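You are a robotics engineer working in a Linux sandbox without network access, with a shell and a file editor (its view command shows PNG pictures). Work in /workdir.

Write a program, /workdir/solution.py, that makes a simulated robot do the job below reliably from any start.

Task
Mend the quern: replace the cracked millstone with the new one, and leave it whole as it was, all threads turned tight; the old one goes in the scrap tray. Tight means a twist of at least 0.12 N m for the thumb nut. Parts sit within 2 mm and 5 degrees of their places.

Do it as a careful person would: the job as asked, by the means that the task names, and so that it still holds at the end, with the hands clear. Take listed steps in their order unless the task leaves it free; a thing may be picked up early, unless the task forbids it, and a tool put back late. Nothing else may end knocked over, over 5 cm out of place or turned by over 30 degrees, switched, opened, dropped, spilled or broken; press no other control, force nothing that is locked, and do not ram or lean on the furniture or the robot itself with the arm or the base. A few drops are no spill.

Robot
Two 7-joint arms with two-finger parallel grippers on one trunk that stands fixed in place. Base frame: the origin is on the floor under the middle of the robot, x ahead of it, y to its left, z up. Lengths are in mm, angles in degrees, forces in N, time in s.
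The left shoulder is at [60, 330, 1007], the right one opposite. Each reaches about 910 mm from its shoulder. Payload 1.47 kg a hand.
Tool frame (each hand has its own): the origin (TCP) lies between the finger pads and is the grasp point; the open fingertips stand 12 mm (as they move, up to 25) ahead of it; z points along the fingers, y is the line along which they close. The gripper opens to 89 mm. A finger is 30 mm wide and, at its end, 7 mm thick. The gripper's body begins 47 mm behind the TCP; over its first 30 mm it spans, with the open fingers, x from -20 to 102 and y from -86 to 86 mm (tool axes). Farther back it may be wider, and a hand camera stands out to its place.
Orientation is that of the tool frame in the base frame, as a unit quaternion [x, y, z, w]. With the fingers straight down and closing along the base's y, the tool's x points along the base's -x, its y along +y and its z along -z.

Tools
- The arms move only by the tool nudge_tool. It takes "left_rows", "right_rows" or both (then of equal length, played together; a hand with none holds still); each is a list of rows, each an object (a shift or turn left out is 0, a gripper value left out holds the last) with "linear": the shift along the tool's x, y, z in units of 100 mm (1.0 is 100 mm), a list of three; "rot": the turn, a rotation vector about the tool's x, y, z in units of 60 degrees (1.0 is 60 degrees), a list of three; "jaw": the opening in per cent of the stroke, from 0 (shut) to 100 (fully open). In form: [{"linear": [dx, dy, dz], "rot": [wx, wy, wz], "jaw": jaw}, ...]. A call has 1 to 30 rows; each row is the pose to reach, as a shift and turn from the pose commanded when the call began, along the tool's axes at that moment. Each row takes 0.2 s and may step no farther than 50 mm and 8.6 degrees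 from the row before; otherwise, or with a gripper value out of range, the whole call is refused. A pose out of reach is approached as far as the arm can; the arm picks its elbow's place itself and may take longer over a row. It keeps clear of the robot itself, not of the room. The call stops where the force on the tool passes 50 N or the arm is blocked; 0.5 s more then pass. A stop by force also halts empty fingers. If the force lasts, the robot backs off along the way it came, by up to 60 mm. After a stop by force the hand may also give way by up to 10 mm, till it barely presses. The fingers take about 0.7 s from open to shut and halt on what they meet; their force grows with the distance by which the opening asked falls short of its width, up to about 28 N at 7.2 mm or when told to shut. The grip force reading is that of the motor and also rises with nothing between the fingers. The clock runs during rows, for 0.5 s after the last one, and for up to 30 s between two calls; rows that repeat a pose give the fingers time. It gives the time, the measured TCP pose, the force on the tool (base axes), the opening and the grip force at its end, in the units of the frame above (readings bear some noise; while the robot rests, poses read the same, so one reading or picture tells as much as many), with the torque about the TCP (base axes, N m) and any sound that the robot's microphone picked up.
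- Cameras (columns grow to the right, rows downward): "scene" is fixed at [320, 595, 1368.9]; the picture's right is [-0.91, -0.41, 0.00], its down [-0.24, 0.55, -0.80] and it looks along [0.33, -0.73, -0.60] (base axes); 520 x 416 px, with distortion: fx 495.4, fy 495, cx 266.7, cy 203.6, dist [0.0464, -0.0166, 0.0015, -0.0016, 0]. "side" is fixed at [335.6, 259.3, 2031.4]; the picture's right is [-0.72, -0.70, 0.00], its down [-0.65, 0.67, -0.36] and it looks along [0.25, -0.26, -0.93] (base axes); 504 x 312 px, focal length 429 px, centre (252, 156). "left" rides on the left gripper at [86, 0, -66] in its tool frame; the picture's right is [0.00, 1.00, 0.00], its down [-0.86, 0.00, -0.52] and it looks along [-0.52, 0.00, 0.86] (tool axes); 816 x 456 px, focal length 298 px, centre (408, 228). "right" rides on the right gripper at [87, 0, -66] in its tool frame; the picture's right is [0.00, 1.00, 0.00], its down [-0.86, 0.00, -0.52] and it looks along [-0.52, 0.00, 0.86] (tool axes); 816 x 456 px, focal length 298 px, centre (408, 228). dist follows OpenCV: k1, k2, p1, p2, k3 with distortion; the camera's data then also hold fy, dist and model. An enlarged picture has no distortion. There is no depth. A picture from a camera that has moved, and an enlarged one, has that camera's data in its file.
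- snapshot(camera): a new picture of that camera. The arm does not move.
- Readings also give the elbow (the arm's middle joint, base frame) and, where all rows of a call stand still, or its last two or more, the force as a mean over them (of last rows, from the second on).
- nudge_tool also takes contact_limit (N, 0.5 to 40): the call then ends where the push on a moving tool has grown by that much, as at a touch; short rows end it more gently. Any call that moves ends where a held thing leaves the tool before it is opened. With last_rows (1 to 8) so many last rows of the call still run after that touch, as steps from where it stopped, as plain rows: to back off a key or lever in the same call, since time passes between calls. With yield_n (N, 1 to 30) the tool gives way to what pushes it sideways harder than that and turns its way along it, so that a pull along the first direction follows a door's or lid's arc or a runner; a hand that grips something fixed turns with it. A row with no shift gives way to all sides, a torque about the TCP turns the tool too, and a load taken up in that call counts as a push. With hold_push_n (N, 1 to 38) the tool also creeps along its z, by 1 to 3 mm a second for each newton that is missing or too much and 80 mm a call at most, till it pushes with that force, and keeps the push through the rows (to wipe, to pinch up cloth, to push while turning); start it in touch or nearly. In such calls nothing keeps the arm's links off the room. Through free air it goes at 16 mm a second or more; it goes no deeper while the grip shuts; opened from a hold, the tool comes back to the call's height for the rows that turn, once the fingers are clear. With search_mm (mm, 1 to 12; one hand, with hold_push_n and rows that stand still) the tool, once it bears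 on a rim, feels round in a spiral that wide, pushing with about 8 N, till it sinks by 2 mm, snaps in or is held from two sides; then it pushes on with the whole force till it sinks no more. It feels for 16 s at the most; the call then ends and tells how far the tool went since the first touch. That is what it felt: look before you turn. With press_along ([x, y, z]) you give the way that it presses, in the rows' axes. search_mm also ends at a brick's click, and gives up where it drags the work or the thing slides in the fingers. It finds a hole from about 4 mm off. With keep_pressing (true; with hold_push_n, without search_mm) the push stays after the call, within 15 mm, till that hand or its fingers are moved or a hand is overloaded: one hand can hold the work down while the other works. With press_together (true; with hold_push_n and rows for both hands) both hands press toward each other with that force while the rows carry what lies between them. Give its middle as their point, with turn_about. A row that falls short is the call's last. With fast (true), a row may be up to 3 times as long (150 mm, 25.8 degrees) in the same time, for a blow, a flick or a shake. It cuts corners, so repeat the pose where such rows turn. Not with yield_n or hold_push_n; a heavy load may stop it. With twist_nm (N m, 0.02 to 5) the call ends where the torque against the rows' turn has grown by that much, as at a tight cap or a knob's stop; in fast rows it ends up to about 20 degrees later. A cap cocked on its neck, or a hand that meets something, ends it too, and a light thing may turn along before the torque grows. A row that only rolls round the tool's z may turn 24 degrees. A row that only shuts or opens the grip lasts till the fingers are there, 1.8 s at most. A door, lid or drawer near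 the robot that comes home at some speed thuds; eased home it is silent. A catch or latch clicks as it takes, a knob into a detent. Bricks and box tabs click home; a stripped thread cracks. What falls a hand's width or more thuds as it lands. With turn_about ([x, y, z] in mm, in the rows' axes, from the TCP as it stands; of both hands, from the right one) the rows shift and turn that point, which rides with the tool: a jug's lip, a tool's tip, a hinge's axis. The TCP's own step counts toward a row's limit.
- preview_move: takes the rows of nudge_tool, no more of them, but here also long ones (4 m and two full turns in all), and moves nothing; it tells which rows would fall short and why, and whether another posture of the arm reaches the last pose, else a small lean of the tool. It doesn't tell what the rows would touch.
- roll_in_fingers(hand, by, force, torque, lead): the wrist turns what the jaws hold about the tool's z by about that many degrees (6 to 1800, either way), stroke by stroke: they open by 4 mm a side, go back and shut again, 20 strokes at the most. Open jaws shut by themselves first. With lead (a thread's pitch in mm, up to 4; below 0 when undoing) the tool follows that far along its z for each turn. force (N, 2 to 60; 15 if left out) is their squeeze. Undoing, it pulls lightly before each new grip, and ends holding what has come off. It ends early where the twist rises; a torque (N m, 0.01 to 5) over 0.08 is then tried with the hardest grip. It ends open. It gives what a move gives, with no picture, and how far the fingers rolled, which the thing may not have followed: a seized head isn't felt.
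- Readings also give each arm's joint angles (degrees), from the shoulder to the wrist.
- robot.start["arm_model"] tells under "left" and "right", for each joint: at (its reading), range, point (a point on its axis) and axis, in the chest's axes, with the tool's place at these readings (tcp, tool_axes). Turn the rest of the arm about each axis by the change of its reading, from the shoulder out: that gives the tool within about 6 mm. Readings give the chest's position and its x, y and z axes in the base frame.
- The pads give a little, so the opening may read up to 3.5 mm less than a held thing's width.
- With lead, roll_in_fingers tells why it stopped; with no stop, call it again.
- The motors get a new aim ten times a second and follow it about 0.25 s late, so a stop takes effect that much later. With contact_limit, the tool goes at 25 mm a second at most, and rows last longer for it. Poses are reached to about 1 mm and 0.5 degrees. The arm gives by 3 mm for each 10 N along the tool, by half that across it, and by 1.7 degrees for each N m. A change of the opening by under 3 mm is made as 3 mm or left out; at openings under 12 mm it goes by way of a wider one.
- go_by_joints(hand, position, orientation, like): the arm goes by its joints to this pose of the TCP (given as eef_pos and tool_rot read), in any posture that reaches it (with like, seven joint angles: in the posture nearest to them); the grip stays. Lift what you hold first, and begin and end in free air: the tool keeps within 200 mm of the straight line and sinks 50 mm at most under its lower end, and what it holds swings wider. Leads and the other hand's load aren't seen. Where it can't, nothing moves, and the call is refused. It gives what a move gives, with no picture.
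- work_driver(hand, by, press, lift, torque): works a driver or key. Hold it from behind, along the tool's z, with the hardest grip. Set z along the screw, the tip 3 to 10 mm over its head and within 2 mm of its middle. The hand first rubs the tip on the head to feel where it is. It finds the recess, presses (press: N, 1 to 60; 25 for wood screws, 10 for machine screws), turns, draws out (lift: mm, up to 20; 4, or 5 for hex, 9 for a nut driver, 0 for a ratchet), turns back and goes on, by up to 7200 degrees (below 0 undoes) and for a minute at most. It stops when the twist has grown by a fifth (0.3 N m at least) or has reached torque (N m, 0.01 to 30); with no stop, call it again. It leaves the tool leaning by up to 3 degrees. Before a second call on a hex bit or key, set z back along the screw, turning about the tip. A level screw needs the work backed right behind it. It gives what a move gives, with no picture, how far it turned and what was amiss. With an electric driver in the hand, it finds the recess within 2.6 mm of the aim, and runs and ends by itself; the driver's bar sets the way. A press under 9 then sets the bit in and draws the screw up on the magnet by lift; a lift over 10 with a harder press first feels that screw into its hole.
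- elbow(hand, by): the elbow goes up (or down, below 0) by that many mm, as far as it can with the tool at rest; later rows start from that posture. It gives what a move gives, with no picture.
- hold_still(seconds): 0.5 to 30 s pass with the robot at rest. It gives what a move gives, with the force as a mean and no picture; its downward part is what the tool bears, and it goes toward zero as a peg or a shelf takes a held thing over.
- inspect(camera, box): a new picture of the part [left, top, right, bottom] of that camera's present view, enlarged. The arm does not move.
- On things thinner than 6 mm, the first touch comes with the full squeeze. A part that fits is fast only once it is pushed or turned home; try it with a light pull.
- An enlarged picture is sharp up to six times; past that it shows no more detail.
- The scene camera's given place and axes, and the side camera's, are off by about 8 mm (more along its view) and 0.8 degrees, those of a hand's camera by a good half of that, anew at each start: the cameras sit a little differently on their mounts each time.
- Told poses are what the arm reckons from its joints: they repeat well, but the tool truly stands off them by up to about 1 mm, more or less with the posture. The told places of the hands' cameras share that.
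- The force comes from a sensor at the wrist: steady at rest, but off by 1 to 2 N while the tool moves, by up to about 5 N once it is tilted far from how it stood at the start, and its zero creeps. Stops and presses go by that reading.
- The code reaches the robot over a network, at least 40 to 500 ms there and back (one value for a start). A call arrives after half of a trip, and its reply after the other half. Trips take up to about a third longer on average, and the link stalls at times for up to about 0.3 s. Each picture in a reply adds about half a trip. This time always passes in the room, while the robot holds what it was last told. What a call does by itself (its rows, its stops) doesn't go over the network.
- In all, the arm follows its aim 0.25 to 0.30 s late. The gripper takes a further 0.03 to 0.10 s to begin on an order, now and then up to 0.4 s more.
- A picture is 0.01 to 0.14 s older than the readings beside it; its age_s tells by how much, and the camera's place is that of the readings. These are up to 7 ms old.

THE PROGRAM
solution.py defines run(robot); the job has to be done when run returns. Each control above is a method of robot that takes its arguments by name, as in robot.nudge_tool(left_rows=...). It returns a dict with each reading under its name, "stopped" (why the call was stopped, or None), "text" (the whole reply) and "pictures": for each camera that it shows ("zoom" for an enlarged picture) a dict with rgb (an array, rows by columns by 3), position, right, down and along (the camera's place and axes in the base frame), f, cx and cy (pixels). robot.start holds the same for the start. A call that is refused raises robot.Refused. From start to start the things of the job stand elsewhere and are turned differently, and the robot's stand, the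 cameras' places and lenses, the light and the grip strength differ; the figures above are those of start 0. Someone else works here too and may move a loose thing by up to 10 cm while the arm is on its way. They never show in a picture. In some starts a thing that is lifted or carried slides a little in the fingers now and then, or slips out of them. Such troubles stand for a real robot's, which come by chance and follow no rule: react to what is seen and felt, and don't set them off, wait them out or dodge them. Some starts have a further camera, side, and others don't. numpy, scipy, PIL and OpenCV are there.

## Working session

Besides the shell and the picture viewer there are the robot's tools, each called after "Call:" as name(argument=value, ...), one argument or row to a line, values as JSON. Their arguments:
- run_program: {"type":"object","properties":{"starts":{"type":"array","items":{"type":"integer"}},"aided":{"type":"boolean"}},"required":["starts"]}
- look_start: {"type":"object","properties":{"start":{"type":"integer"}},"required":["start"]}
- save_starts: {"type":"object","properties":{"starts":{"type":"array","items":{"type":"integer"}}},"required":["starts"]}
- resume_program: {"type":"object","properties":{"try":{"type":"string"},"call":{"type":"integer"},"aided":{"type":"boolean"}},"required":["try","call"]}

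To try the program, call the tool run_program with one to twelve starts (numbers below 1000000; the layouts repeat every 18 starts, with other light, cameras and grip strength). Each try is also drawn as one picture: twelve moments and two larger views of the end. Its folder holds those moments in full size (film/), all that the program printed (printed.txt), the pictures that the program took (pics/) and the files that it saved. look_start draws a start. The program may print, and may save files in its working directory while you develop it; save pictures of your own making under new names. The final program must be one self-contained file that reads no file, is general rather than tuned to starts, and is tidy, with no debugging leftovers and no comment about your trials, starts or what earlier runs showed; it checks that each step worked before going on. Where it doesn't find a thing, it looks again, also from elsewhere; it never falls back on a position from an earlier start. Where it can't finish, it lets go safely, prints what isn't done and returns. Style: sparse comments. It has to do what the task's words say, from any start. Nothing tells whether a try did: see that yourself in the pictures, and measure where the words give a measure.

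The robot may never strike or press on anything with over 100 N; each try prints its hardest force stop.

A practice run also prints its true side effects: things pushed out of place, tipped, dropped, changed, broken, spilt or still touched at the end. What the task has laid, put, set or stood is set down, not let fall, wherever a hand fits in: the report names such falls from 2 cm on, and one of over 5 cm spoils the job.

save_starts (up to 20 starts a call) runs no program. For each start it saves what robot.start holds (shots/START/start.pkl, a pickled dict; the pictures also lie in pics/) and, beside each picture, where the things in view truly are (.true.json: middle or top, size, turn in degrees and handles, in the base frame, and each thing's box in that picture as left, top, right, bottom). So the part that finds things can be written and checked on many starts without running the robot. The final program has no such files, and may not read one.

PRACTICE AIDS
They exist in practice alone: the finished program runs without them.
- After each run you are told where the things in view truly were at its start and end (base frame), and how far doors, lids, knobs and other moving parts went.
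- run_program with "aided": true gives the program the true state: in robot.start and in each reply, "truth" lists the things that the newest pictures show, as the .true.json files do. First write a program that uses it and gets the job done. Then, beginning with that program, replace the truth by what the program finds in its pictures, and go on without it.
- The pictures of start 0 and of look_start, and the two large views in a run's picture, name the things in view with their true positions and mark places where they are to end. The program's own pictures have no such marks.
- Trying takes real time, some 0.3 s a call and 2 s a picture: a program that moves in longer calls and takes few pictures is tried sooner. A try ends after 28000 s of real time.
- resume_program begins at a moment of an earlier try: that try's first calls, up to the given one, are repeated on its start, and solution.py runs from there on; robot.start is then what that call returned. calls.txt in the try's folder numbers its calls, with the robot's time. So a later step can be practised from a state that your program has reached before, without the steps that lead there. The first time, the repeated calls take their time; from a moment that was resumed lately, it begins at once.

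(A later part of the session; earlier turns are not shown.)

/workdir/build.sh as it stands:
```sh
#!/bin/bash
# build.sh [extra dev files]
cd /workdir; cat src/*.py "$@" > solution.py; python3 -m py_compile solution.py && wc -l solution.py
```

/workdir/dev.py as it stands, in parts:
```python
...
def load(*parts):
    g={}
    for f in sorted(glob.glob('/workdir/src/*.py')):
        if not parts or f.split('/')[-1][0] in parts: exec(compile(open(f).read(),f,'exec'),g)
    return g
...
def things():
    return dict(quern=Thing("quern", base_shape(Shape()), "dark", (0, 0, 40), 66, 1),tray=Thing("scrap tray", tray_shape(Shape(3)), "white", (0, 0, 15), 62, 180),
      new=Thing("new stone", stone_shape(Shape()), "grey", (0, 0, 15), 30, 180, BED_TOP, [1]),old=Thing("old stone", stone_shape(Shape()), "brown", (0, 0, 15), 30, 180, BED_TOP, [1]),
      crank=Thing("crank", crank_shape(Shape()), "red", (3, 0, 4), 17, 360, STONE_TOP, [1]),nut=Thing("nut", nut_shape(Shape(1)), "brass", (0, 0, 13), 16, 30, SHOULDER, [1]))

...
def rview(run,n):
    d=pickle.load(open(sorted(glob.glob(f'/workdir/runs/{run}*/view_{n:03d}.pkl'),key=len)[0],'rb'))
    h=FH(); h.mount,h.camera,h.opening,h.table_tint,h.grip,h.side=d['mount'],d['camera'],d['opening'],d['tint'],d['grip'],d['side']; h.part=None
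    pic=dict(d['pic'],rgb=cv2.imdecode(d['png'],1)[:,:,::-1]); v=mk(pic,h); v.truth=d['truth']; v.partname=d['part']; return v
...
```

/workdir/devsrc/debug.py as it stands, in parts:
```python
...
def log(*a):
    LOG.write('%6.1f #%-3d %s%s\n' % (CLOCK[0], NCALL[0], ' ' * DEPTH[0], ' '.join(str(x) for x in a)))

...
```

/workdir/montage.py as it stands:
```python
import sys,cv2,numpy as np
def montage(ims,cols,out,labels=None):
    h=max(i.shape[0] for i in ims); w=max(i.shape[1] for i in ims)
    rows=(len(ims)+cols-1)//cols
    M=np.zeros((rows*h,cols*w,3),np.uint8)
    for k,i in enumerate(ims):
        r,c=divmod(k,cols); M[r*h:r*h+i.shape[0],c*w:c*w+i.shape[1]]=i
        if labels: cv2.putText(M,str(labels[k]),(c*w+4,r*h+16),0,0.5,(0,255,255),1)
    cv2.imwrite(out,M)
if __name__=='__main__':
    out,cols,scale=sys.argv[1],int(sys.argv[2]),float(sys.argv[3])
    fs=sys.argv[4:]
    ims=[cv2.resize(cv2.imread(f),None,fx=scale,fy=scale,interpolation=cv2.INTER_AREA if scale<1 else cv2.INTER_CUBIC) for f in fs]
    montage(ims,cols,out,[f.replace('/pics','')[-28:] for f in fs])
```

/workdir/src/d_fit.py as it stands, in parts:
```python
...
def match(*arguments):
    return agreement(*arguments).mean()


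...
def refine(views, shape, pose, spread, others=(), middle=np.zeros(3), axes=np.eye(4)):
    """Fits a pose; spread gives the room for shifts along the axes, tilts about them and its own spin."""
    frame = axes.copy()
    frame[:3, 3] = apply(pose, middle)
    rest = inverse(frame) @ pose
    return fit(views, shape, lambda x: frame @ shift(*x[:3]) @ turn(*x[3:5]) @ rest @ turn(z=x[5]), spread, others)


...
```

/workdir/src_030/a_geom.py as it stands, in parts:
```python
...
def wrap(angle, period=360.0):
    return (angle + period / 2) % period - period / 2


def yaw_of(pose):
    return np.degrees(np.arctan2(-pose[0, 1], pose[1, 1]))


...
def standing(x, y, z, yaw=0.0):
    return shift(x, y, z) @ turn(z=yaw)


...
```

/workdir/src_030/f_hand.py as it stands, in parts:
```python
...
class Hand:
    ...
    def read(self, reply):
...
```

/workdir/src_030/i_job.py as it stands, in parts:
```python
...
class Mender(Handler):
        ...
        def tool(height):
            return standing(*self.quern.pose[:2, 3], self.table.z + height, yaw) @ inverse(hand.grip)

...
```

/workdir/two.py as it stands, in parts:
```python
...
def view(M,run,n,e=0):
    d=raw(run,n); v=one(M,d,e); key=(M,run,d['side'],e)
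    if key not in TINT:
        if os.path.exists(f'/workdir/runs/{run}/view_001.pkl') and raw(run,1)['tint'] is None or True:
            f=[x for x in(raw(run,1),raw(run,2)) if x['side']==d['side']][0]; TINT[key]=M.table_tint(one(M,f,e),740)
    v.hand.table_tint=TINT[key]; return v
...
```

Call:
run_program(
  starts=[306,308,309,310,311,312,313,314],
)

```text
start 306: the program ran to its end; ended at 779 s after 209 calls; force stops 0; side effects: none; picture: runs/031_start306/film.png
truly, at the start (base frame, mm): spice quern middle [602.0, -42.0, 794.0], turned -123.0 degrees; new millstone middle [625.0, 224.0, 764.0], turned -32.0 degrees; quern crank middle [590.0, -60.0, 851.0], turned -123.0 degrees; thumb nut middle [602.0, -42.0, 851.0], turned -123.0 degrees; cracked millstone middle [602.0, -42.0, 822.0], turned -123.0 degrees; quern scrap top [669.0, -261.0, 744.0], turned -86.0 degrees; quern parts board middle [707.0, 206.0, 744.0], turned -77.0 degrees
truly, at the end (base frame, mm): spice quern middle [602.0, -42.0, 794.0], turned -123.0 degrees; new millstone middle [602.0, -41.0, 822.0], turned -124.0 degrees; quern crank middle [589.0, -59.0, 851.0], turned -127.0 degrees; thumb nut middle [602.0, -42.0, 851.0], turned 177.0 degrees; cracked millstone middle [669.0, -261.0, 760.0], turned -110.0 degrees; quern scrap top [669.0, -261.0, 744.0], turned -86.0 degrees; cherry jar middle [590.0, -440.0, 777.0], turned -103.0 degrees; scrap tray middle [669.0, -261.0, 753.0], turned -86.0 degrees
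Done: take off the thumb nut.
Done: take off the crank.
Done: put the cracked stone in the scrap tray.
Done: fit the new stone.
Done: fit the crank.
Done: screw the thumb nut tight.
Done: see that the cracked stone is still in the tray.

start 308: the program ran to its end; ended at 823 s after 213 calls; force stops 0; side effects: none; picture: runs/031_start308/film.png
truly, at the start (base frame, mm): spice quern middle [685.0, -100.0, 794.0], turned -68.0 degrees; new millstone middle [589.0, 202.0, 764.0], turned -102.0 degrees; quern crank middle [693.0, -120.0, 851.0], turned -68.0 degrees; thumb nut middle [685.0, -100.0, 851.0], turned -68.0 degrees; cracked millstone middle [685.0, -100.0, 822.0], turned -68.0 degrees; quern scrap top [623.0, -291.0, 744.0], turned -102.0 degrees; cherry jar middle [540.0, -490.0, 777.0], turned -103.0 degrees; scrap tray middle [623.0, -291.0, 753.0], turned -102.0 degrees; quern parts board middle [663.0, 125.0, 744.0], turned -84.0 degrees
truly, at the end (base frame, mm): spice quern middle [685.0, -100.0, 794.0], turned -68.0 degrees; new millstone middle [684.0, -100.0, 822.0], turned -68.0 degrees; quern crank middle [692.0, -119.0, 851.0], turned -68.0 degrees; thumb nut middle [685.0, -100.0, 851.0], turned 174.0 degrees; cracked millstone middle [623.0, -291.0, 760.0], turned -68.0 degrees; quern scrap top [623.0, -291.0, 744.0], turned -102.0 degrees; cherry jar middle [540.0, -490.0, 777.0], turned -103.0 degrees; scrap tray middle [623.0, -291.0, 753.0], turned -102.0 degrees
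Done: take off the thumb nut.
Done: take off the crank.
Done: put the cracked stone in the scrap tray.
Done: fit the new stone.
Done: fit the crank.
Done: screw the thumb nut tight.
Done: see that the cracked stone is still in the tray.

start 309: the program ran to its end; ended at 804 s after 216 calls; force stops 0; side effects: none; picture: runs/031_start309/film.png
truly, at the start (base frame, mm): spice quern middle [682.0, -50.0, 794.0], turned -94.0 degrees; new millstone middle [610.0, 122.0, 764.0], turned 74.0 degrees; quern crank middle [681.0, -72.0, 851.0], turned -94.0 degrees; thumb nut middle [682.0, -50.0, 851.0], turned -94.0 degrees; cracked millstone middle [682.0, -50.0, 822.0], turned -94.0 degrees; quern scrap top [645.0, -244.0, 744.0], turned -106.0 degrees; scrap tray middle [645.0, -244.0, 753.0], turned -106.0 degrees; cherry jar middle [590.0, -440.0, 777.0], turned -103.0 degrees; quern parts board middle [593.0, 183.0, 744.0], turned -107.0 degrees
truly, at the end (base frame, mm): spice quern middle [682.0, -50.0, 794.0], turned -94.0 degrees; new millstone middle [683.0, -50.0, 822.0], turned 85.0 degrees; quern crank middle [682.0, -71.0, 851.0], turned -95.0 degrees; thumb nut middle [682.0, -50.0, 851.0], turned 147.0 degrees; cracked millstone middle [646.0, -243.0, 760.0], turned -95.0 degrees; quern scrap top [645.0, -244.0, 744.0], turned -106.0 degrees; cherry jar middle [590.0, -440.0, 777.0], turned -103.0 degrees; quern parts board middle [593.0, 183.0, 744.0], turned -107.0 degrees; scrap tray middle [645.0, -244.0, 753.0], turned -106.0 degrees
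Done: take off the thumb nut.
Done: take off the crank.
Done: put the cracked stone in the scrap tray.
Done: fit the new stone.
Trying again: the crank isn't where it was.
Done: fit the crank.
Done: screw the thumb nut tight.
Done: see that the cracked stone is still in the tray.

start 310: the program ran to its end; ended at 843 s after 229 calls; force stops 0; side effects: none; picture: runs/031_start310/film.png
truly, at the start (base frame, mm): spice quern middle [581.0, -29.0, 794.0], turned -92.0 degrees; new millstone middle [609.0, 235.0, 764.0], turned 58.0 degrees; quern crank middle [580.0, -50.0, 851.0], turned -92.0 degrees; thumb nut middle [581.0, -29.0, 851.0], turned -92.0 degrees; cracked millstone middle [581.0, -29.0, 822.0], turned -92.0 degrees; quern scrap top [597.0, -218.0, 744.0], turned -87.0 degrees; scrap tray middle [597.0, -218.0, 753.0], turned -87.0 degrees; cherry jar middle [540.0, -440.0, 777.0], turned -103.0 degrees; quern parts board middle [608.0, 198.0, 744.0], turned -103.0 degrees
truly, at the end (base frame, mm): spice quern middle [581.0, -29.0, 794.0], turned -92.0 degrees; new millstone middle [581.0, -28.0, 822.0], turned 88.0 degrees; quern crank middle [580.0, -50.0, 851.0], turned -94.0 degrees; thumb nut middle [581.0, -29.0, 851.0], turned -180.0 degrees; cracked millstone middle [598.0, -217.0, 760.0], turned -93.0 degrees; quern scrap top [597.0, -218.0, 744.0], turned -87.0 degrees; cherry jar middle [540.0, -440.0, 777.0], turned -103.0 degrees; scrap tray middle [597.0, -218.0, 753.0], turned -87.0 degrees; quern parts board middle [608.0, 198.0, 744.0], turned -103.0 degrees
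Trying again: the thumb nut slipped out of the fingers.
Done: take off the thumb nut.
Done: take off the crank.
Done: put the cracked stone in the scrap tray.
Trying again: the new stone slipped out of the fingers.
Done: fit the new stone.
Done: fit the crank.
Done: screw the thumb nut tight.
Done: see that the cracked stone is still in the tray.

start 311: the program ran to its end; ended at 843 s after 215 calls; force stops 0; side effects: none; picture: runs/031_start311/film.png
truly, at the start (base frame, mm): spice quern middle [628.0, 3.0, 794.0], turned -87.0 degrees; new millstone middle [734.0, 315.0, 764.0], turned -58.0 degrees; quern crank middle [629.0, -18.0, 851.0], turned -87.0 degrees; thumb nut middle [628.0, 3.0, 851.0], turned -87.0 degrees; cracked millstone middle [628.0, 3.0, 822.0], turned -87.0 degrees; quern scrap top [638.0, -207.0, 744.0], turned -115.0 degrees; quern parts board middle [681.0, 230.0, 744.0], turned -88.0 degrees
truly, at the end (base frame, mm): spice quern middle [628.0, 3.0, 794.0], turned -87.0 degrees; new millstone middle [629.0, 4.0, 822.0], turned -87.0 degrees; quern crank middle [629.0, -18.0, 851.0], turned -88.0 degrees; thumb nut middle [628.0, 3.0, 851.0], turned 73.0 degrees; cracked millstone middle [641.0, -204.0, 760.0], turned -86.0 degrees; quern scrap top [638.0, -207.0, 744.0], turned -115.0 degrees; cherry jar middle [590.0, -390.0, 777.0], turned -103.0 degrees; scrap tray middle [638.0, -207.0, 753.0], turned -115.0 degrees; quern parts board middle [681.0, 230.0, 744.0], turned -87.0 degrees
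Done: take off the thumb nut.
Done: take off the crank.
Done: put the cracked stone in the scrap tray.
Done: fit the new stone.
Done: fit the crank.
Done: screw the thumb nut tight.
Done: see that the cracked stone is still in the tray.

start 312: the program ran to its end; ended at 696 s after 188 calls; force stops 0; side effects: none; picture: runs/031_start312/film.png
truly, at the start (base frame, mm): spice quern middle [632.0, -99.0, 794.0], turned -108.0 degrees; new millstone middle [566.0, 136.0, 764.0], turned -76.0 degrees; quern crank middle [626.0, -119.0, 851.0], turned -108.0 degrees; thumb nut middle [632.0, -99.0, 851.0], turned -108.0 degrees; cracked millstone middle [632.0, -99.0, 822.0], turned -108.0 degrees; quern scrap top [556.0, -294.0, 744.0], turned -62.0 degrees; scrap tray middle [556.0, -294.0, 753.0], turned -62.0 degrees; quern parts board middle [568.0, 114.0, 744.0], turned -94.0 degrees; cherry jar middle [490.0, -490.0, 777.0], turned -103.0 degrees
truly, at the end (base frame, mm): spice quern middle [633.0, -99.0, 794.0], turned -108.0 degrees; new millstone middle [633.0, -99.0, 822.0], turned -108.0 degrees; quern crank middle [626.0, -120.0, 851.0], turned -107.0 degrees; thumb nut middle [633.0, -99.0, 851.0], turned -42.0 degrees; cracked millstone middle [556.0, -294.0, 760.0], turned -108.0 degrees; quern scrap top [556.0, -294.0, 744.0], turned -62.0 degrees; cherry jar middle [490.0, -490.0, 777.0], turned -103.0 degrees; scrap tray middle [556.0, -294.0, 753.0], turned -62.0 degrees; quern parts board middle [568.0, 114.0, 744.0], turned -94.0 degrees
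Done: take off the thumb nut.
Done: take off the crank.
Done: put the cracked stone in the scrap tray.
Done: fit the new stone.
Done: fit the crank.
Done: screw the thumb nut tight.
Done: see that the cracked stone is still in the tray.

start 313: the program ran to its end; ended at 820 s after 210 calls; force stops 0; side effects: none; picture: runs/031_start313/film.png
truly, at the start (base frame, mm): spice quern middle [510.0, 20.0, 794.0], turned -78.0 degrees; new millstone middle [523.0, 305.0, 764.0], turned -82.0 degrees; quern crank middle [514.0, -2.0, 851.0], turned -78.0 degrees; thumb nut middle [510.0, 20.0, 851.0], turned -78.0 degrees; cracked millstone middle [510.0, 20.0, 822.0], turned -78.0 degrees; quern scrap top [556.0, -176.0, 744.0], turned -101.0 degrees; quern parts board middle [518.0, 251.0, 744.0], turned -71.0 degrees; scrap tray middle [556.0, -176.0, 753.0], turned -101.0 degrees; cherry jar middle [490.0, -390.0, 777.0], turned -103.0 degrees
truly, at the end (base frame, mm): spice quern middle [510.0, 20.0, 794.0], turned -78.0 degrees; new millstone middle [509.0, 20.0, 822.0], turned -78.0 degrees; quern crank middle [514.0, -2.0, 851.0], turned -78.0 degrees; thumb nut middle [510.0, 20.0, 851.0], turned 119.0 degrees; cracked millstone middle [556.0, -176.0, 760.0], turned -78.0 degrees; quern scrap top [556.0, -176.0, 744.0], turned -101.0 degrees; cherry jar middle [490.0, -390.0, 777.0], turned -103.0 degrees; quern parts board middle [518.0, 251.0, 744.0], turned -72.0 degrees; scrap tray middle [556.0, -176.0, 753.0], turned -101.0 degrees
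Done: take off the thumb nut.
Done: take off the crank.
Done: put the cracked stone in the scrap tray.
Done: fit the new stone.
Done: fit the crank.
Done: screw the thumb nut tight.
Done: see that the cracked stone is still in the tray.

start 314: the program ran to its end; ended at 747 s after 181 calls; force stops 0; side effects: none; picture: runs/031_start314/film.png
truly, at the start (base frame, mm): spice quern middle [520.0, 13.0, 794.0], turned -109.0 degrees; new millstone middle [497.0, 180.0, 764.0], turned -134.0 degrees; quern crank middle [513.0, -8.0, 851.0], turned -109.0 degrees; thumb nut middle [520.0, 13.0, 851.0], turned -109.0 degrees; cracked millstone middle [520.0, 13.0, 822.0], turned -109.0 degrees; quern scrap top [577.0, -205.0, 744.0], turned -110.0 degrees; quern parts board middle [516.0, 242.0, 744.0], turned -74.0 degrees; scrap tray middle [577.0, -205.0, 753.0], turned -110.0 degrees; cherry jar middle [490.0, -390.0, 777.0], turned -103.0 degrees
truly, at the end (base frame, mm): spice quern middle [519.0, 13.0, 794.0], turned -109.0 degrees; new millstone middle [519.0, 13.0, 822.0], turned -109.0 degrees; quern crank middle [512.0, -8.0, 851.0], turned -109.0 degrees; thumb nut middle [519.0, 13.0, 851.0], turned 179.0 degrees; cracked millstone middle [580.0, -201.0, 760.0], turned -108.0 degrees; quern scrap top [577.0, -205.0, 744.0], turned -110.0 degrees; cherry jar middle [490.0, -390.0, 777.0], turned -103.0 degrees; quern parts board middle [516.0, 242.0, 744.0], turned -74.0 degrees; scrap tray middle [577.0, -205.0, 753.0], turned -110.0 degrees
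Done: take off the thumb nut.
Done: take off the crank.
Done: put the cracked stone in the scrap tray.
Done: fit the new stone.
Done: fit the crank.
Done: screw the thumb nut tight.
Done: see that the cracked stone is still in the tray.
```

```bash
cd /workdir; grep -n "STEP fit_new" -A200 runs/031_start306/log.txt | grep "STEP\|confirm ->\|confirm(\|roll\|press\|measure_grip ->\|line_up(" | cut -c1-200; echo; grep -n "isn't where" -B8 -A3 runs/031_start309/log.txt | cut -c1-200;  grep -n "recognise.*crank\|set_down" runs/031_start309/log.txt | cut -c1-260
```

```text
326: 457.8 #113 ==== STEP fit_new_stone [('right', [-0.96, 3.89, 7.23, -0.09, -0.03, 0.05]), ('left', [-0.2, 1.58, 3.37, 0.07, -0.01, 0.15])]
345- 465.7 #117      confirm(view31, new stone)
347- 465.7 #117       confirm -> None (624.8 224.1 747.8 y148.1 t0.3) 
370- 492.2 #126       measure_grip -> None grip (1.5 0.4 -35.2 y105.6 t15.1) sure True part (593.8 85.3 758.9 y8.1 t0.5) 
385- 511.8 #134      confirm(view33, new stone)
387- 511.8 #134       confirm -> None (594.2 85.3 739.4 y8.5 t0.0) 
394- 518.1 #137   line_up(new stone, 57.16)
407- 524.7 #140     measure_grip -> None grip (-0.3 0.3 -25.4 y-29.4 t0.3) sure True part (600.8 -42.1 874.3 y57.0 t0.4) 
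408- 524.7 #140    confirm(view34, quern)
410- 524.7 #140     confirm -> None (601.8 -41.5 739.4 y-122.7 t0.0) 
426- 538.7 #147   confirm(view35, quern)
428- 538.7 #147    confirm -> None (601.8 -41.8 739.4 y-122.7 t0.0) 
429- 538.7 #147   confirm(view35, new stone)
431- 538.7 #147    confirm -> None (601.7 -42.1 805.8 y56.9 t0.1) 
432- 538.7 #147 ==== STEP fit_crank [('left', [-0.2, 1.58, 3.37, 0.07, -0.01, 0.15]), ('right', [-0.96, 3.89, 7.23, -0.09, -0.03, 0.05])]
439- 548.0 #150   confirm(view36, quern)
441- 548.0 #150    confirm -> None (601.3 -42.1 739.4 y-122.7 t0.0) 
442- 548.0 #150   confirm(view36, new stone)
444- 548.0 #150    confirm -> None (601.1 -42.1 805.5 y56.2 t0.3) 
455- 553.0 #154      confirm(view37, crank)
457- 553.0 #154       confirm -> None (544.3 -213.8 739.4 y-123.0 t0.0) 
464- 559.4 #157   line_up(crank, -123.80)
477- 566.2 #160     measure_grip -> None grip (-1.0 0.1 -26.5 y1.5 t0.3) sure True part (600.7 -41.9 875.1 y-122.1 t0.2) 
478- 566.2 #160    confirm(view38, quern)
480- 566.2 #160     confirm -> None (601.6 -42.3 739.4 y-122.7 t0.0) 
493- 576.5 #166   confirm(view39, quern)
495- 576.5 #166    confirm -> None (601.5 -42.5 739.4 y-122.7 t0.0) 
496- 576.5 #166   confirm(view39, crank)
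498- 576.5 #166    confirm -> None (600.5 -43.1 829.2 y-123.9 t0.2) 
499- 576.5 #166 ==== STEP screw_on_nut [('right', [-0.96, 3.89, 7.23, -0.09, -0.03, 0.05]), ('left', [-0.2, 1.58, 3.37, 0.07, -0.01, 0.15])]
509- 581.8 #170     confirm(view40, thumb nut)
511- 581.8 #170      confirm -> None (564.9 -154.3 739.4 y-15.3 t0.0) 
518- 587.6 #173  line_up(thumb nut, 24.75)

420- 525.3 #141     approach(right, crank, True, <lambda>)
421- 525.3 #142      plan_grasp(right, crank, True, <lambda>) -> [(534.9 -148.2 766.1 y-95.2 t180.0), 33]  
422- 525.3 #142      travel(right, (534.9 -148.2 806.1 y-95.2 t180.0), 47)
423- 527.5 #143       move(right, [(682.4 -49.7 913.2 y-50.1 t180.0)]) -> False at (682.0 -49.4 913.5 y-50.1 t179.9) w88.8 F[0, 0, 1] j[12, 51, 25, 54, -19, 79, -98] 
424- 531.1 #144       move(right, [(534.9 -148.2 806.1 y-95.2 t180.0) of 9], 37, 47) -> False at (534.6 -149.3 805.8 y-94.9 t179.9) w46.8 F[1, 0, 1] j[2, 22, 20, 119, -11, 41, -56] 
425- 531.1 #145      look(right, [534.7, -151.2, 744.1], 51) -> view36  
426- 531.1 #145      confirm(view36, crank)
427- 531.1 #145       match [view36] (536.8 -131.8 740.1 y-95.7 t0.0) 0.15
428: 531.1 #145       !! Again the crank isn't where it was 
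429- 531.1 #145 find(crank)
430- 531.1 #145  survey(0)
431- 531.1 #145   travel(right, (522.4 -279.8 1050.1 y-10.0 t170.0), 88.70)
182: 369.9 #68    set_down(right, [580.0, -110.0, 740.1], -8.75, 0.02)
227: 397.6 #82    set_down(right, [535.0, -170.0, 740.1], -94.78, -0.56)
277: 434.2 #99  set_down(right, [645.2, -243.3, 744.1], -94.46, 0)
330: 465.9 #115     set_down(left, [550.0, -20.0, 740.1], 28.71, 0.24)
453: 556.0 #156   recognise([view40, view41], crank, [541.5, -100.8, 743.1], [[shape, (580.8 -111.0 740.1 y6.4 t0.0)] of 5], 740.12) -> [(543.3 -70.9 739.9 y-93.0 t0.5), 0.73]  cpu 5.3
```

View /workdir/runs/031_start306/film.png

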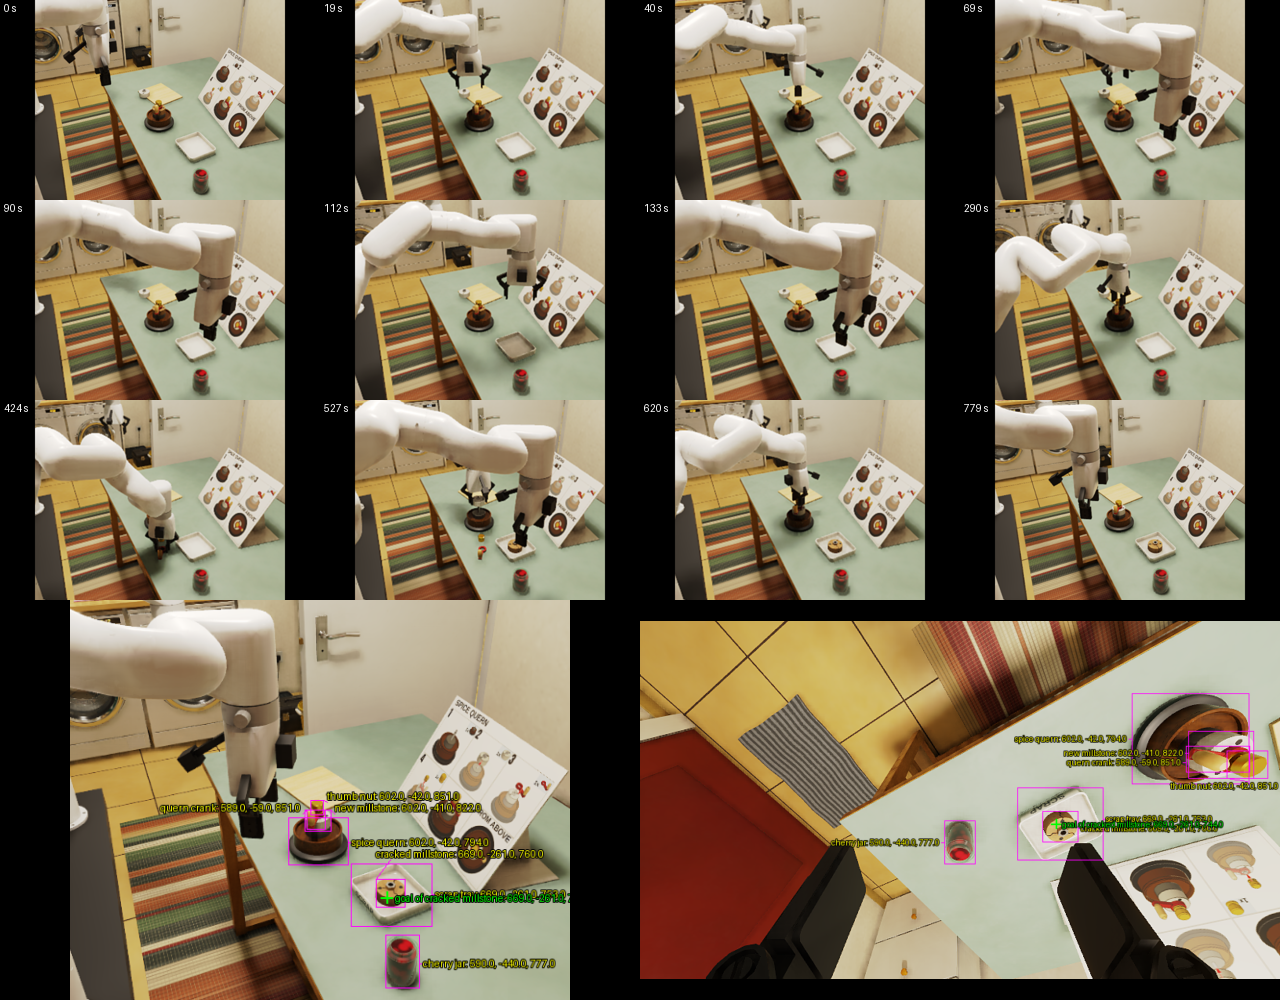

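```bash
cd /workdir; cat > yaws.py <<'E'
from dev import *
import re,os
T=things()
for r in sorted(glob.glob('runs/03[01]*')+glob.glob('runs/028*')+glob.glob('runs/01[468]*')):
    L=open(r+'/log.txt').read(); s=int(r.split('start')[1])
    if 'STEP screw_on_nut' not in L: continue
    t={}
    for c in('scene','left','right'): t.update({x['name']:x for x in json.load(open(f'/workdir/shots/{s%18}/pics/000_{c}.true.json'))['things']})
    y0=t['quern crank']['yaw']
    A,B=L.split('STEP screw_on_nut',1)
    g=lambda name:re.findall(r'confirm\(view(\d+), %s\)\n.*\n.*confirm -> None \((\S+) (\S+) (\S+) y(\S+)'%name,A)[-1]
    c,st=g('crank'),g('new stone'); P=standing(*map(float,c[1:])); line=f'{r[5:]:13s} stone {wrap(float(st[4])-y0,180):+.1f} crank {wrap(float(c[4])-y0):+.1f} |'
    for n,x,y,z in re.findall(r'confirm\(view(\d+), quern\)\n.*\n.*confirm -> None \((\S+) (\S+) (\S+) ',B.split('==== STEP')[0]):
        v=rview(r[5:],int(n)); nut=[(T['nut'].shape,standing(float(x),float(y),float(z)+102))]
        if v.partname: nut.append((T['nut'].shape,v.tool@v.hand.grip))
        p=refine([v],T['crank'].shape,P,[1,1,.5,.3,.3,8],nut); line+=f' {wrap(yaw_of(p)-y0):+.1f}({np.hypot(p[0,3]-float(x),p[1,3]-float(y)):.1f})' if match([v],T['crank'].shape,p,nut)>.4 else ' ?'
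    print(line,flush=True)
E
python3 yaws.py
```

```text
014_start201  stone -1.4 crank -1.3 | -1.3(1.1) -1.1(1.0) -1.0(1.0) -1.2(0.9)
014_start203  stone +0.4 crank +0.4 | +0.5(1.1) +0.4(1.0) +0.3(0.8) +0.3(0.9) +0.6(1.1)
014_start205  stone -0.6 crank -0.4 | -0.2(0.8) +0.1(0.4) -0.0(0.4) +0.2(0.9)
014_start207  stone +0.1 crank +0.5 | +0.0(0.6) +0.5(1.1) +0.5(1.0) +0.7(1.2)
014_start209  stone +0.3 crank +0.5 | +0.6(1.0) +0.4(0.5) +0.5(0.5) +0.5(0.5)
014_start214  stone +0.6 crank -1.0 | -1.2(0.6) -0.1(0.6) -0.0(0.5) -0.1(0.5)
014_start216  stone +2.3 crank +2.2 | +2.6(1.2) +2.6(1.0) +2.6(1.0) +2.5(0.9)
016_start218  stone -0.2 crank +0.0 | -0.0(0.6) -0.1(0.8) -0.1(0.8) -0.2(0.8)
016_start220  stone -0.5 crank -0.4 | -0.5(0.7) -0.2(1.3) -0.4(1.3) -0.3(1.2)
016_start222  stone +0.0 crank -0.2 | -0.1(0.5) -0.4(0.9) -0.3(0.9) -0.4(0.9)
016_start224  stone +0.2 crank +0.6 | +0.7(1.0) +0.8(0.5) +0.7(0.4) +0.6(0.4)
016_start226  stone +0.0 crank +0.3 | +0.3(1.2) +0.2(0.2) +0.3(0.2) +0.3(0.2)
016_start228  stone +0.2 crank +0.2 | +0.6(1.3) +0.5(1.0) +0.5(1.0) +0.4(1.0)
016_start234  stone +0.9 crank +1.0 | +0.7(0.6) +0.4(1.2) +1.1(1.2) +0.4(1.1)
018_start18   stone -0.8 crank -1.2 | -1.4(0.7) -0.9(1.4) -0.9(1.3) -0.8(1.3)
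018_start19   stone -0.7 crank -0.3 | -0.4(1.1) -0.1(0.6) -0.2(0.6) +0.1(0.4)
018_start20   stone +0.0 crank +0.1 | +0.4(1.2) +0.3(0.7) +0.3(0.6) +0.3(0.6)
018_start24   stone -0.3 crank -0.6 | -0.8(0.8) -0.4(0.6) -0.6(0.6) -0.1(0.7)
018_start26   stone +0.0 crank +1.4 | +1.5(1.2) +1.5(0.4) +1.4(0.3) +2.2(0.6)
018_start34   stone -0.8 crank -1.6 | -1.5(0.7) -1.3(0.8) -1.2(0.8) -1.2(0.8)
018_start50   stone -0.2 crank -0.3 | -0.2(0.5) -0.3(1.0) -0.3(1.0) -0.3(0.9)
028_start21   stone -0.7 crank -1.2 | -1.4(0.4) -1.2(0.9) -1.2(0.9) -1.2(0.9)
028_start40   stone -0.8 crank -0.3 | -0.8(0.5) -0.3(1.5) -0.3(1.6) +0.0(1.4)
030_start300  stone +0.3 crank +0.3 | +0.1(1.6) +0.3(0.5) +0.3(0.5) +0.3(0.6)
030_start301  stone -0.1 crank -0.2 | +2.1(0.8) +2.9(0.7) +2.9(0.7) +2.8(0.8)
030_start302  stone -0.6 crank -0.5 | -0.3(1.3) -0.5(0.7) -0.4(0.6) -0.4(0.7)
030_start303  stone -0.6 crank -1.2 | -1.3(0.5) -1.7(0.5) -1.8(0.5) -1.8(0.4)
030_start304  stone +1.6 crank +1.8 | +1.7(1.3) +2.3(1.1) +2.3(1.1) +2.3(1.1)
030_start305  stone -0.1 crank -0.2 | -0.3(1.5) -0.2(0.2) -0.3(0.2) +0.1(0.4)
030_start307  stone -1.5 crank -0.6 | -0.8(0.5) -0.5(0.5) -0.4(0.5) -0.4(0.5)
031_start306  stone -0.8 crank -0.9 | -1.1(0.6) -3.3(0.7) -3.2(0.6) -3.2(0.7)
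031_start308  stone +0.1 crank +0.3 | +0.1(0.6) +0.3(0.8) +0.3(0.8) +0.4(0.8)
031_start309  stone -1.0 crank -1.0 | -1.1(1.3) -0.2(0.4) -0.3(0.4) -0.3(0.4)
031_start310  stone -0.4 crank -1.7 | -1.9(0.6) -1.4(0.9) -1.4(0.8) -1.4(0.8)
031_start311  stone +0.6 crank -0.7 | -0.9(0.6) -0.6(0.7) -0.7(0.7) -0.7(0.7)
031_start312  stone -0.1 crank -0.2 | -0.4(1.2) +0.1(0.8) +0.3(1.0) +0.2(1.0)
031_start313  stone +0.0 crank +0.1 | +0.1(1.0) +0.3(0.6) +0.0(0.5) +0.2(1.1)
031_start314  stone +0.2 crank -0.4 | -0.4(0.9) -0.6(1.0) -0.7(1.1) -0.6(1.2)
```

```bash
cd /workdir; ./build.sh; python3 -c "import ast,sys; ast.parse(open('solution.py').read())"; awk 'length>120' solution.py | wc -l; grep -n "open(\|pickle\|DEV\|truth" solution.py; md5sum solution.py; cp solution.py final_a.py
```

```text
1583 solution.py
0
33e63ea275b7e94299be599c3c508070  solution.py
```

Call:
run_program(
  starts=[315,316,317,318,319,320,321,322,323,325],
)

```text
start 315: the program ran to its end; ended at 740 s after 193 calls; force stops 0; side effects: none; picture: runs/032_start315/film.png
truly, at the start (base frame, mm): spice quern middle [514.0, -41.0, 794.0], turned -97.0 degrees; new millstone middle [662.0, 156.0, 764.0], turned 162.0 degrees; quern crank middle [512.0, -63.0, 851.0], turned -97.0 degrees; thumb nut middle [514.0, -41.0, 851.0], turned -97.0 degrees; cracked millstone middle [514.0, -41.0, 822.0], turned -97.0 degrees; quern scrap top [534.0, -221.0, 744.0], turned -67.0 degrees; scrap tray middle [534.0, -221.0, 753.0], turned -67.0 degrees; cherry jar middle [490.0, -440.0, 777.0], turned -103.0 degrees; quern parts board middle [606.0, 195.0, 744.0], turned -88.0 degrees
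truly, at the end (base frame, mm): spice quern middle [514.0, -41.0, 794.0], turned -97.0 degrees; new millstone middle [514.0, -41.0, 822.0], turned 83.0 degrees; quern crank middle [512.0, -62.0, 851.0], turned -97.0 degrees; thumb nut middle [514.0, -41.0, 851.0], turned -137.0 degrees; cracked millstone middle [535.0, -221.0, 760.0], turned -97.0 degrees; quern scrap top [534.0, -221.0, 744.0], turned -67.0 degrees; cherry jar middle [490.0, -440.0, 777.0], turned -103.0 degrees; scrap tray middle [534.0, -221.0, 753.0], turned -67.0 degrees; quern parts board middle [606.0, 195.0, 744.0], turned -88.0 degrees
Done: take off the thumb nut.
Done: take off the crank.
Done: put the cracked stone in the scrap tray.
Done: fit the new stone.
Done: fit the crank.
Done: screw the thumb nut tight.
Done: see that the cracked stone is still in the tray.

start 316: the program ran to its end; ended at 832 s after 225 calls; force stops 0; side effects: none; picture: runs/032_start316/film.png
truly, at the start (base frame, mm): spice quern middle [558.0, -100.0, 794.0], turned -76.0 degrees; new millstone middle [578.0, 52.0, 764.0], turned -176.0 degrees; quern crank middle [564.0, -122.0, 851.0], turned -76.0 degrees; thumb nut middle [558.0, -100.0, 851.0], turned -76.0 degrees; cracked millstone middle [558.0, -100.0, 822.0], turned -76.0 degrees; quern scrap top [610.0, -303.0, 744.0], turned -86.0 degrees; quern parts board middle [613.0, 125.0, 744.0], turned -74.0 degrees
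truly, at the end (base frame, mm): spice quern middle [558.0, -101.0, 794.0], turned -76.0 degrees; new millstone middle [558.0, -100.0, 822.0], turned 105.0 degrees; quern crank middle [563.0, -121.0, 851.0], turned -75.0 degrees; thumb nut middle [558.0, -101.0, 851.0], turned -5.0 degrees; cracked millstone middle [609.0, -299.0, 760.0], turned -76.0 degrees; quern scrap top [610.0, -303.0, 744.0], turned -86.0 degrees; cherry jar middle [490.0, -490.0, 777.0], turned -103.0 degrees; scrap tray middle [610.0, -303.0, 753.0], turned -86.0 degrees; quern parts board middle [613.0, 125.0, 744.0], turned -74.0 degrees
Done: take off the thumb nut.
Done: take off the crank.
Done: put the cracked stone in the scrap tray.
Trying again: the new stone slipped out of the fingers.
Done: fit the new stone.
Done: fit the crank.
Done: screw the thumb nut tight.
Done: see that the cracked stone is still in the tray.

start 317: the program ran to its end; ended at 714 s after 188 calls; force stops 0; side effects: none; picture: runs/032_start317/film.png
truly, at the start (base frame, mm): spice quern middle [512.0, -32.0, 794.0], turned -80.0 degrees; new millstone middle [542.0, 192.0, 764.0], turned -130.0 degrees; quern crank middle [516.0, -53.0, 851.0], turned -80.0 degrees; thumb nut middle [512.0, -32.0, 851.0], turned -80.0 degrees; cracked millstone middle [512.0, -32.0, 822.0], turned -80.0 degrees; quern scrap top [591.0, -251.0, 744.0], turned -94.0 degrees; cherry jar middle [490.0, -440.0, 777.0], turned -103.0 degrees; scrap tray middle [591.0, -251.0, 753.0], turned -94.0 degrees; quern parts board middle [597.0, 189.0, 744.0], turned -95.0 degrees
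truly, at the end (base frame, mm): spice quern middle [512.0, -32.0, 794.0], turned -80.0 degrees; new millstone middle [512.0, -33.0, 822.0], turned -79.0 degrees; quern crank middle [517.0, -54.0, 851.0], turned -79.0 degrees; thumb nut middle [512.0, -32.0, 851.0], turned 134.0 degrees; cracked millstone middle [592.0, -250.0, 760.0], turned -79.0 degrees; quern scrap top [591.0, -251.0, 744.0], turned -94.0 degrees; cherry jar middle [490.0, -440.0, 777.0], turned -103.0 degrees; scrap tray middle [591.0, -251.0, 753.0], turned -94.0 degrees; quern parts board middle [597.0, 189.0, 744.0], turned -95.0 degrees
Done: take off the thumb nut.
Done: take off the crank.
Done: put the cracked stone in the scrap tray.
Done: fit the new stone.
Done: fit the crank.
Done: screw the thumb nut tight.
Done: see that the cracked stone is still in the tray.

start 318: the program ran to its end; ended at 720 s after 190 calls; force stops 0; side effects: none; picture: runs/032_start318/film.png
truly, at the start (base frame, mm): spice quern middle [542.0, 20.0, 794.0], turned -73.0 degrees; new millstone middle [668.0, 305.0, 764.0], turned -78.0 degrees; quern crank middle [548.0, -1.0, 851.0], turned -73.0 degrees; thumb nut middle [542.0, 20.0, 851.0], turned -73.0 degrees; cracked millstone middle [542.0, 20.0, 822.0], turned -73.0 degrees; quern scrap top [652.0, -199.0, 744.0], turned -93.0 degrees; cherry jar middle [540.0, -390.0, 777.0], turned -103.0 degrees; scrap tray middle [652.0, -199.0, 753.0], turned -93.0 degrees; quern parts board middle [598.0, 235.0, 744.0], turned -102.0 degrees
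truly, at the end (base frame, mm): spice quern middle [542.0, 20.0, 794.0], turned -73.0 degrees; new millstone middle [542.0, 20.0, 822.0], turned -73.0 degrees; quern crank middle [549.0, 0.0, 851.0], turned -72.0 degrees; thumb nut middle [542.0, 20.0, 851.0], turned 133.0 degrees; cracked millstone middle [652.0, -196.0, 760.0], turned -73.0 degrees; quern scrap top [652.0, -199.0, 744.0], turned -93.0 degrees; cherry jar middle [540.0, -390.0, 777.0], turned -103.0 degrees; quern parts board middle [598.0, 235.0, 744.0], turned -102.0 degrees; scrap tray middle [652.0, -199.0, 753.0], turned -93.0 degrees
Done: take off the thumb nut.
Done: take off the crank.
Done: put the cracked stone in the scrap tray.
Done: fit the new stone.
Done: fit the crank.
Done: screw the thumb nut tight.
Done: see that the cracked stone is still in the tray.

start 319: the program ran to its end; ended at 789 s after 211 calls; force stops 0; side effects: none; picture: runs/032_start319/film.png
truly, at the start (base frame, mm): spice quern middle [622.0, -107.0, 794.0], turned -96.0 degrees; new millstone middle [623.0, 175.0, 764.0], turned 179.0 degrees; quern crank middle [619.0, -128.0, 851.0], turned -96.0 degrees; thumb nut middle [622.0, -107.0, 851.0], turned -96.0 degrees; cracked millstone middle [622.0, -107.0, 822.0], turned -96.0 degrees; quern scrap top [561.0, -296.0, 744.0], turned -77.0 degrees; quern parts board middle [610.0, 152.0, 744.0], turned -58.0 degrees; scrap tray middle [561.0, -296.0, 753.0], turned -77.0 degrees; cherry jar middle [540.0, -490.0, 777.0], turned -103.0 degrees
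truly, at the end (base frame, mm): spice quern middle [622.0, -107.0, 794.0], turned -96.0 degrees; new millstone middle [621.0, -106.0, 822.0], turned 85.0 degrees; quern crank middle [619.0, -127.0, 851.0], turned -96.0 degrees; thumb nut middle [622.0, -107.0, 851.0], turned -3.0 degrees; cracked millstone middle [562.0, -295.0, 760.0], turned -96.0 degrees; quern scrap top [561.0, -296.0, 744.0], turned -77.0 degrees; cherry jar middle [540.0, -490.0, 777.0], turned -103.0 degrees; scrap tray middle [561.0, -296.0, 753.0], turned -77.0 degrees; quern parts board middle [610.0, 152.0, 744.0], turned -58.0 degrees
Done: take off the thumb nut.
Done: take off the crank.
Done: put the cracked stone in the scrap tray.
Done: fit the new stone.
Done: fit the crank.
Done: screw the thumb nut tight.
Done: see that the cracked stone is still in the tray.

start 320: the program ran to its end; ended at 759 s after 189 calls; force stops 0; side effects: none; picture: runs/032_start320/film.png
truly, at the start (base frame, mm): spice quern middle [585.0, -54.0, 794.0], turned -73.0 degrees; new millstone middle [600.0, 156.0, 764.0], turned -175.0 degrees; quern crank middle [591.0, -74.0, 851.0], turned -73.0 degrees; thumb nut middle [585.0, -54.0, 851.0], turned -73.0 degrees; cracked millstone middle [585.0, -54.0, 822.0], turned -73.0 degrees; quern scrap top [614.0, -255.0, 744.0], turned -77.0 degrees; quern parts board middle [600.0, 218.0, 744.0], turned -52.0 degrees; scrap tray middle [614.0, -255.0, 753.0], turned -77.0 degrees; cherry jar middle [540.0, -440.0, 777.0], turned -103.0 degrees
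truly, at the end (base frame, mm): spice quern middle [585.0, -54.0, 794.0], turned -73.0 degrees; new millstone middle [584.0, -54.0, 822.0], turned 107.0 degrees; quern crank middle [591.0, -74.0, 851.0], turned -73.0 degrees; thumb nut middle [585.0, -54.0, 851.0], turned 119.0 degrees; cracked millstone middle [613.0, -251.0, 760.0], turned -73.0 degrees; quern scrap top [614.0, -255.0, 744.0], turned -77.0 degrees; cherry jar middle [540.0, -440.0, 777.0], turned -103.0 degrees; scrap tray middle [614.0, -255.0, 753.0], turned -77.0 degrees; quern parts board middle [601.0, 218.0, 744.0], turned -52.0 degrees
Done: take off the thumb nut.
Done: take off the crank.
Done: put the cracked stone in the scrap tray.
Done: fit the new stone.
Done: fit the crank.
Done: screw the thumb nut tight.
Done: see that the cracked stone is still in the tray.

start 321: the program ran to its end; ended at 748 s after 209 calls; force stops 0; side effects: none; picture: runs/032_start321/film.png
truly, at the start (base frame, mm): spice quern middle [501.0, -53.0, 794.0], turned -75.0 degrees; new millstone middle [511.0, 144.0, 764.0], turned -128.0 degrees; quern crank middle [507.0, -74.0, 851.0], turned -75.0 degrees; thumb nut middle [501.0, -53.0, 851.0], turned -75.0 degrees; cracked millstone middle [501.0, -53.0, 822.0], turned -75.0 degrees; quern scrap top [533.0, -224.0, 744.0], turned -81.0 degrees; scrap tray middle [533.0, -224.0, 753.0], turned -81.0 degrees; cherry jar middle [490.0, -440.0, 777.0], turned -103.0 degrees; quern parts board middle [555.0, 166.0, 744.0], turned -98.0 degrees
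truly, at the end (base frame, mm): spice quern middle [501.0, -53.0, 794.0], turned -75.0 degrees; new millstone middle [501.0, -53.0, 822.0], turned -76.0 degrees; quern crank middle [507.0, -74.0, 851.0], turned -76.0 degrees; thumb nut middle [501.0, -53.0, 851.0], turned 136.0 degrees; cracked millstone middle [534.0, -224.0, 760.0], turned -75.0 degrees; quern scrap top [533.0, -224.0, 744.0], turned -81.0 degrees; cherry jar middle [490.0, -440.0, 777.0], turned -103.0 degrees; scrap tray middle [533.0, -224.0, 753.0], turned -81.0 degrees; quern parts board middle [554.0, 166.0, 744.0], turned -98.0 degrees
Done: take off the thumb nut.
Done: take off the crank.
Done: put the cracked stone in the scrap tray.
Done: fit the new stone.
Trying again: the crank isn't where it was.
Done: fit the crank.
Done: screw the thumb nut tight.
Done: see that the cracked stone is still in the tray.

start 322: the program ran to its end; ended at 694 s after 189 calls; force stops 0; side effects: none; picture: runs/032_start322/film.png
truly, at the start (base frame, mm): spice quern middle [585.0, -43.0, 794.0], turned -87.0 degrees; new millstone middle [552.0, 116.0, 764.0], turned 166.0 degrees; quern crank middle [587.0, -65.0, 851.0], turned -87.0 degrees; thumb nut middle [585.0, -43.0, 851.0], turned -87.0 degrees; cracked millstone middle [585.0, -43.0, 822.0], turned -87.0 degrees; quern scrap top [526.0, -214.0, 744.0], turned -88.0 degrees; scrap tray middle [526.0, -214.0, 753.0], turned -88.0 degrees; cherry jar middle [490.0, -440.0, 777.0], turned -103.0 degrees; quern parts board middle [563.0, 169.0, 744.0], turned -66.0 degrees
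truly, at the end (base frame, mm): spice quern middle [585.0, -43.0, 794.0], turned -87.0 degrees; new millstone middle [586.0, -43.0, 822.0], turned 93.0 degrees; quern crank middle [587.0, -64.0, 851.0], turned -87.0 degrees; thumb nut middle [585.0, -43.0, 851.0], turned -1.0 degrees; cracked millstone middle [527.0, -213.0, 760.0], turned -87.0 degrees; quern scrap top [526.0, -214.0, 744.0], turned -88.0 degrees; cherry jar middle [490.0, -440.0, 777.0], turned -103.0 degrees; scrap tray middle [526.0, -214.0, 753.0], turned -88.0 degrees; quern parts board middle [564.0, 169.0, 744.0], turned -66.0 degrees
Done: take off the thumb nut.
Done: take off the crank.
Done: put the cracked stone in the scrap tray.
Done: fit the new stone.
Done: fit the crank.
Done: screw the thumb nut tight.
Done: see that the cracked stone is still in the tray.

start 323: the program ran to its end; ended at 784 s after 207 calls; force stops 0; side effects: none; picture: runs/032_start323/film.png
truly, at the start (base frame, mm): spice quern middle [660.0, -3.0, 794.0], turned -105.0 degrees; new millstone middle [672.0, 203.0, 764.0], turned 154.0 degrees; quern crank middle [655.0, -24.0, 851.0], turned -105.0 degrees; thumb nut middle [660.0, -3.0, 851.0], turned -105.0 degrees; cracked millstone middle [660.0, -3.0, 822.0], turned -105.0 degrees; quern scrap top [692.0, -213.0, 744.0], turned -83.0 degrees; cherry jar middle [590.0, -390.0, 777.0], turned -103.0 degrees; scrap tray middle [692.0, -213.0, 753.0], turned -83.0 degrees; quern parts board middle [667.0, 247.0, 744.0], turned -110.0 degrees
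truly, at the end (base frame, mm): spice quern middle [660.0, -3.0, 794.0], turned -105.0 degrees; new millstone middle [660.0, -3.0, 822.0], turned 76.0 degrees; quern crank middle [655.0, -23.0, 851.0], turned -104.0 degrees; thumb nut middle [660.0, -3.0, 851.0], turned 134.0 degrees; cracked millstone middle [692.0, -213.0, 760.0], turned -105.0 degrees; quern scrap top [692.0, -213.0, 744.0], turned -83.0 degrees; cherry jar middle [590.0, -390.0, 777.0], turned -103.0 degrees; quern parts board middle [667.0, 247.0, 744.0], turned -110.0 degrees; scrap tray middle [692.0, -213.0, 753.0], turned -83.0 degrees
Done: take off the thumb nut.
Done: take off the crank.
Done: put the cracked stone in the scrap tray.
Done: fit the new stone.
Done: fit the crank.
Done: screw the thumb nut tight.
Done: see that the cracked stone is still in the tray.

start 325: the program ran to its end; ended at 715 s after 187 calls; force stops 0; side effects: none; picture: runs/032_start325/film.png
truly, at the start (base frame, mm): spice quern middle [573.0, 54.0, 794.0], turned -69.0 degrees; new millstone middle [576.0, 294.0, 764.0], turned -165.0 degrees; quern crank middle [581.0, 33.0, 851.0], turned -69.0 degrees; thumb nut middle [573.0, 54.0, 851.0], turned -69.0 degrees; cracked millstone middle [573.0, 54.0, 822.0], turned -69.0 degrees; quern scrap top [580.0, -135.0, 744.0], turned -97.0 degrees; quern parts board middle [633.0, 286.0, 744.0], turned -102.0 degrees; scrap tray middle [580.0, -135.0, 753.0], turned -97.0 degrees; cherry jar middle [540.0, -340.0, 777.0], turned -103.0 degrees
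truly, at the end (base frame, mm): spice quern middle [573.0, 54.0, 794.0], turned -69.0 degrees; new millstone middle [573.0, 54.0, 822.0], turned 111.0 degrees; quern crank middle [581.0, 34.0, 851.0], turned -69.0 degrees; thumb nut middle [573.0, 54.0, 851.0], turned -90.0 degrees; cracked millstone middle [581.0, -135.0, 760.0], turned -69.0 degrees; quern scrap top [580.0, -135.0, 744.0], turned -97.0 degrees; cherry jar middle [540.0, -340.0, 777.0], turned -103.0 degrees; quern parts board middle [633.0, 286.0, 744.0], turned -102.0 degrees; scrap tray middle [580.0, -135.0, 753.0], turned -97.0 degrees
Done: take off the thumb nut.
Done: take off the crank.
Done: put the cracked stone in the scrap tray.
Done: fit the new stone.
Done: fit the crank.
Done: screw the thumb nut tight.
Done: see that the cracked stone is still in the tray.
```

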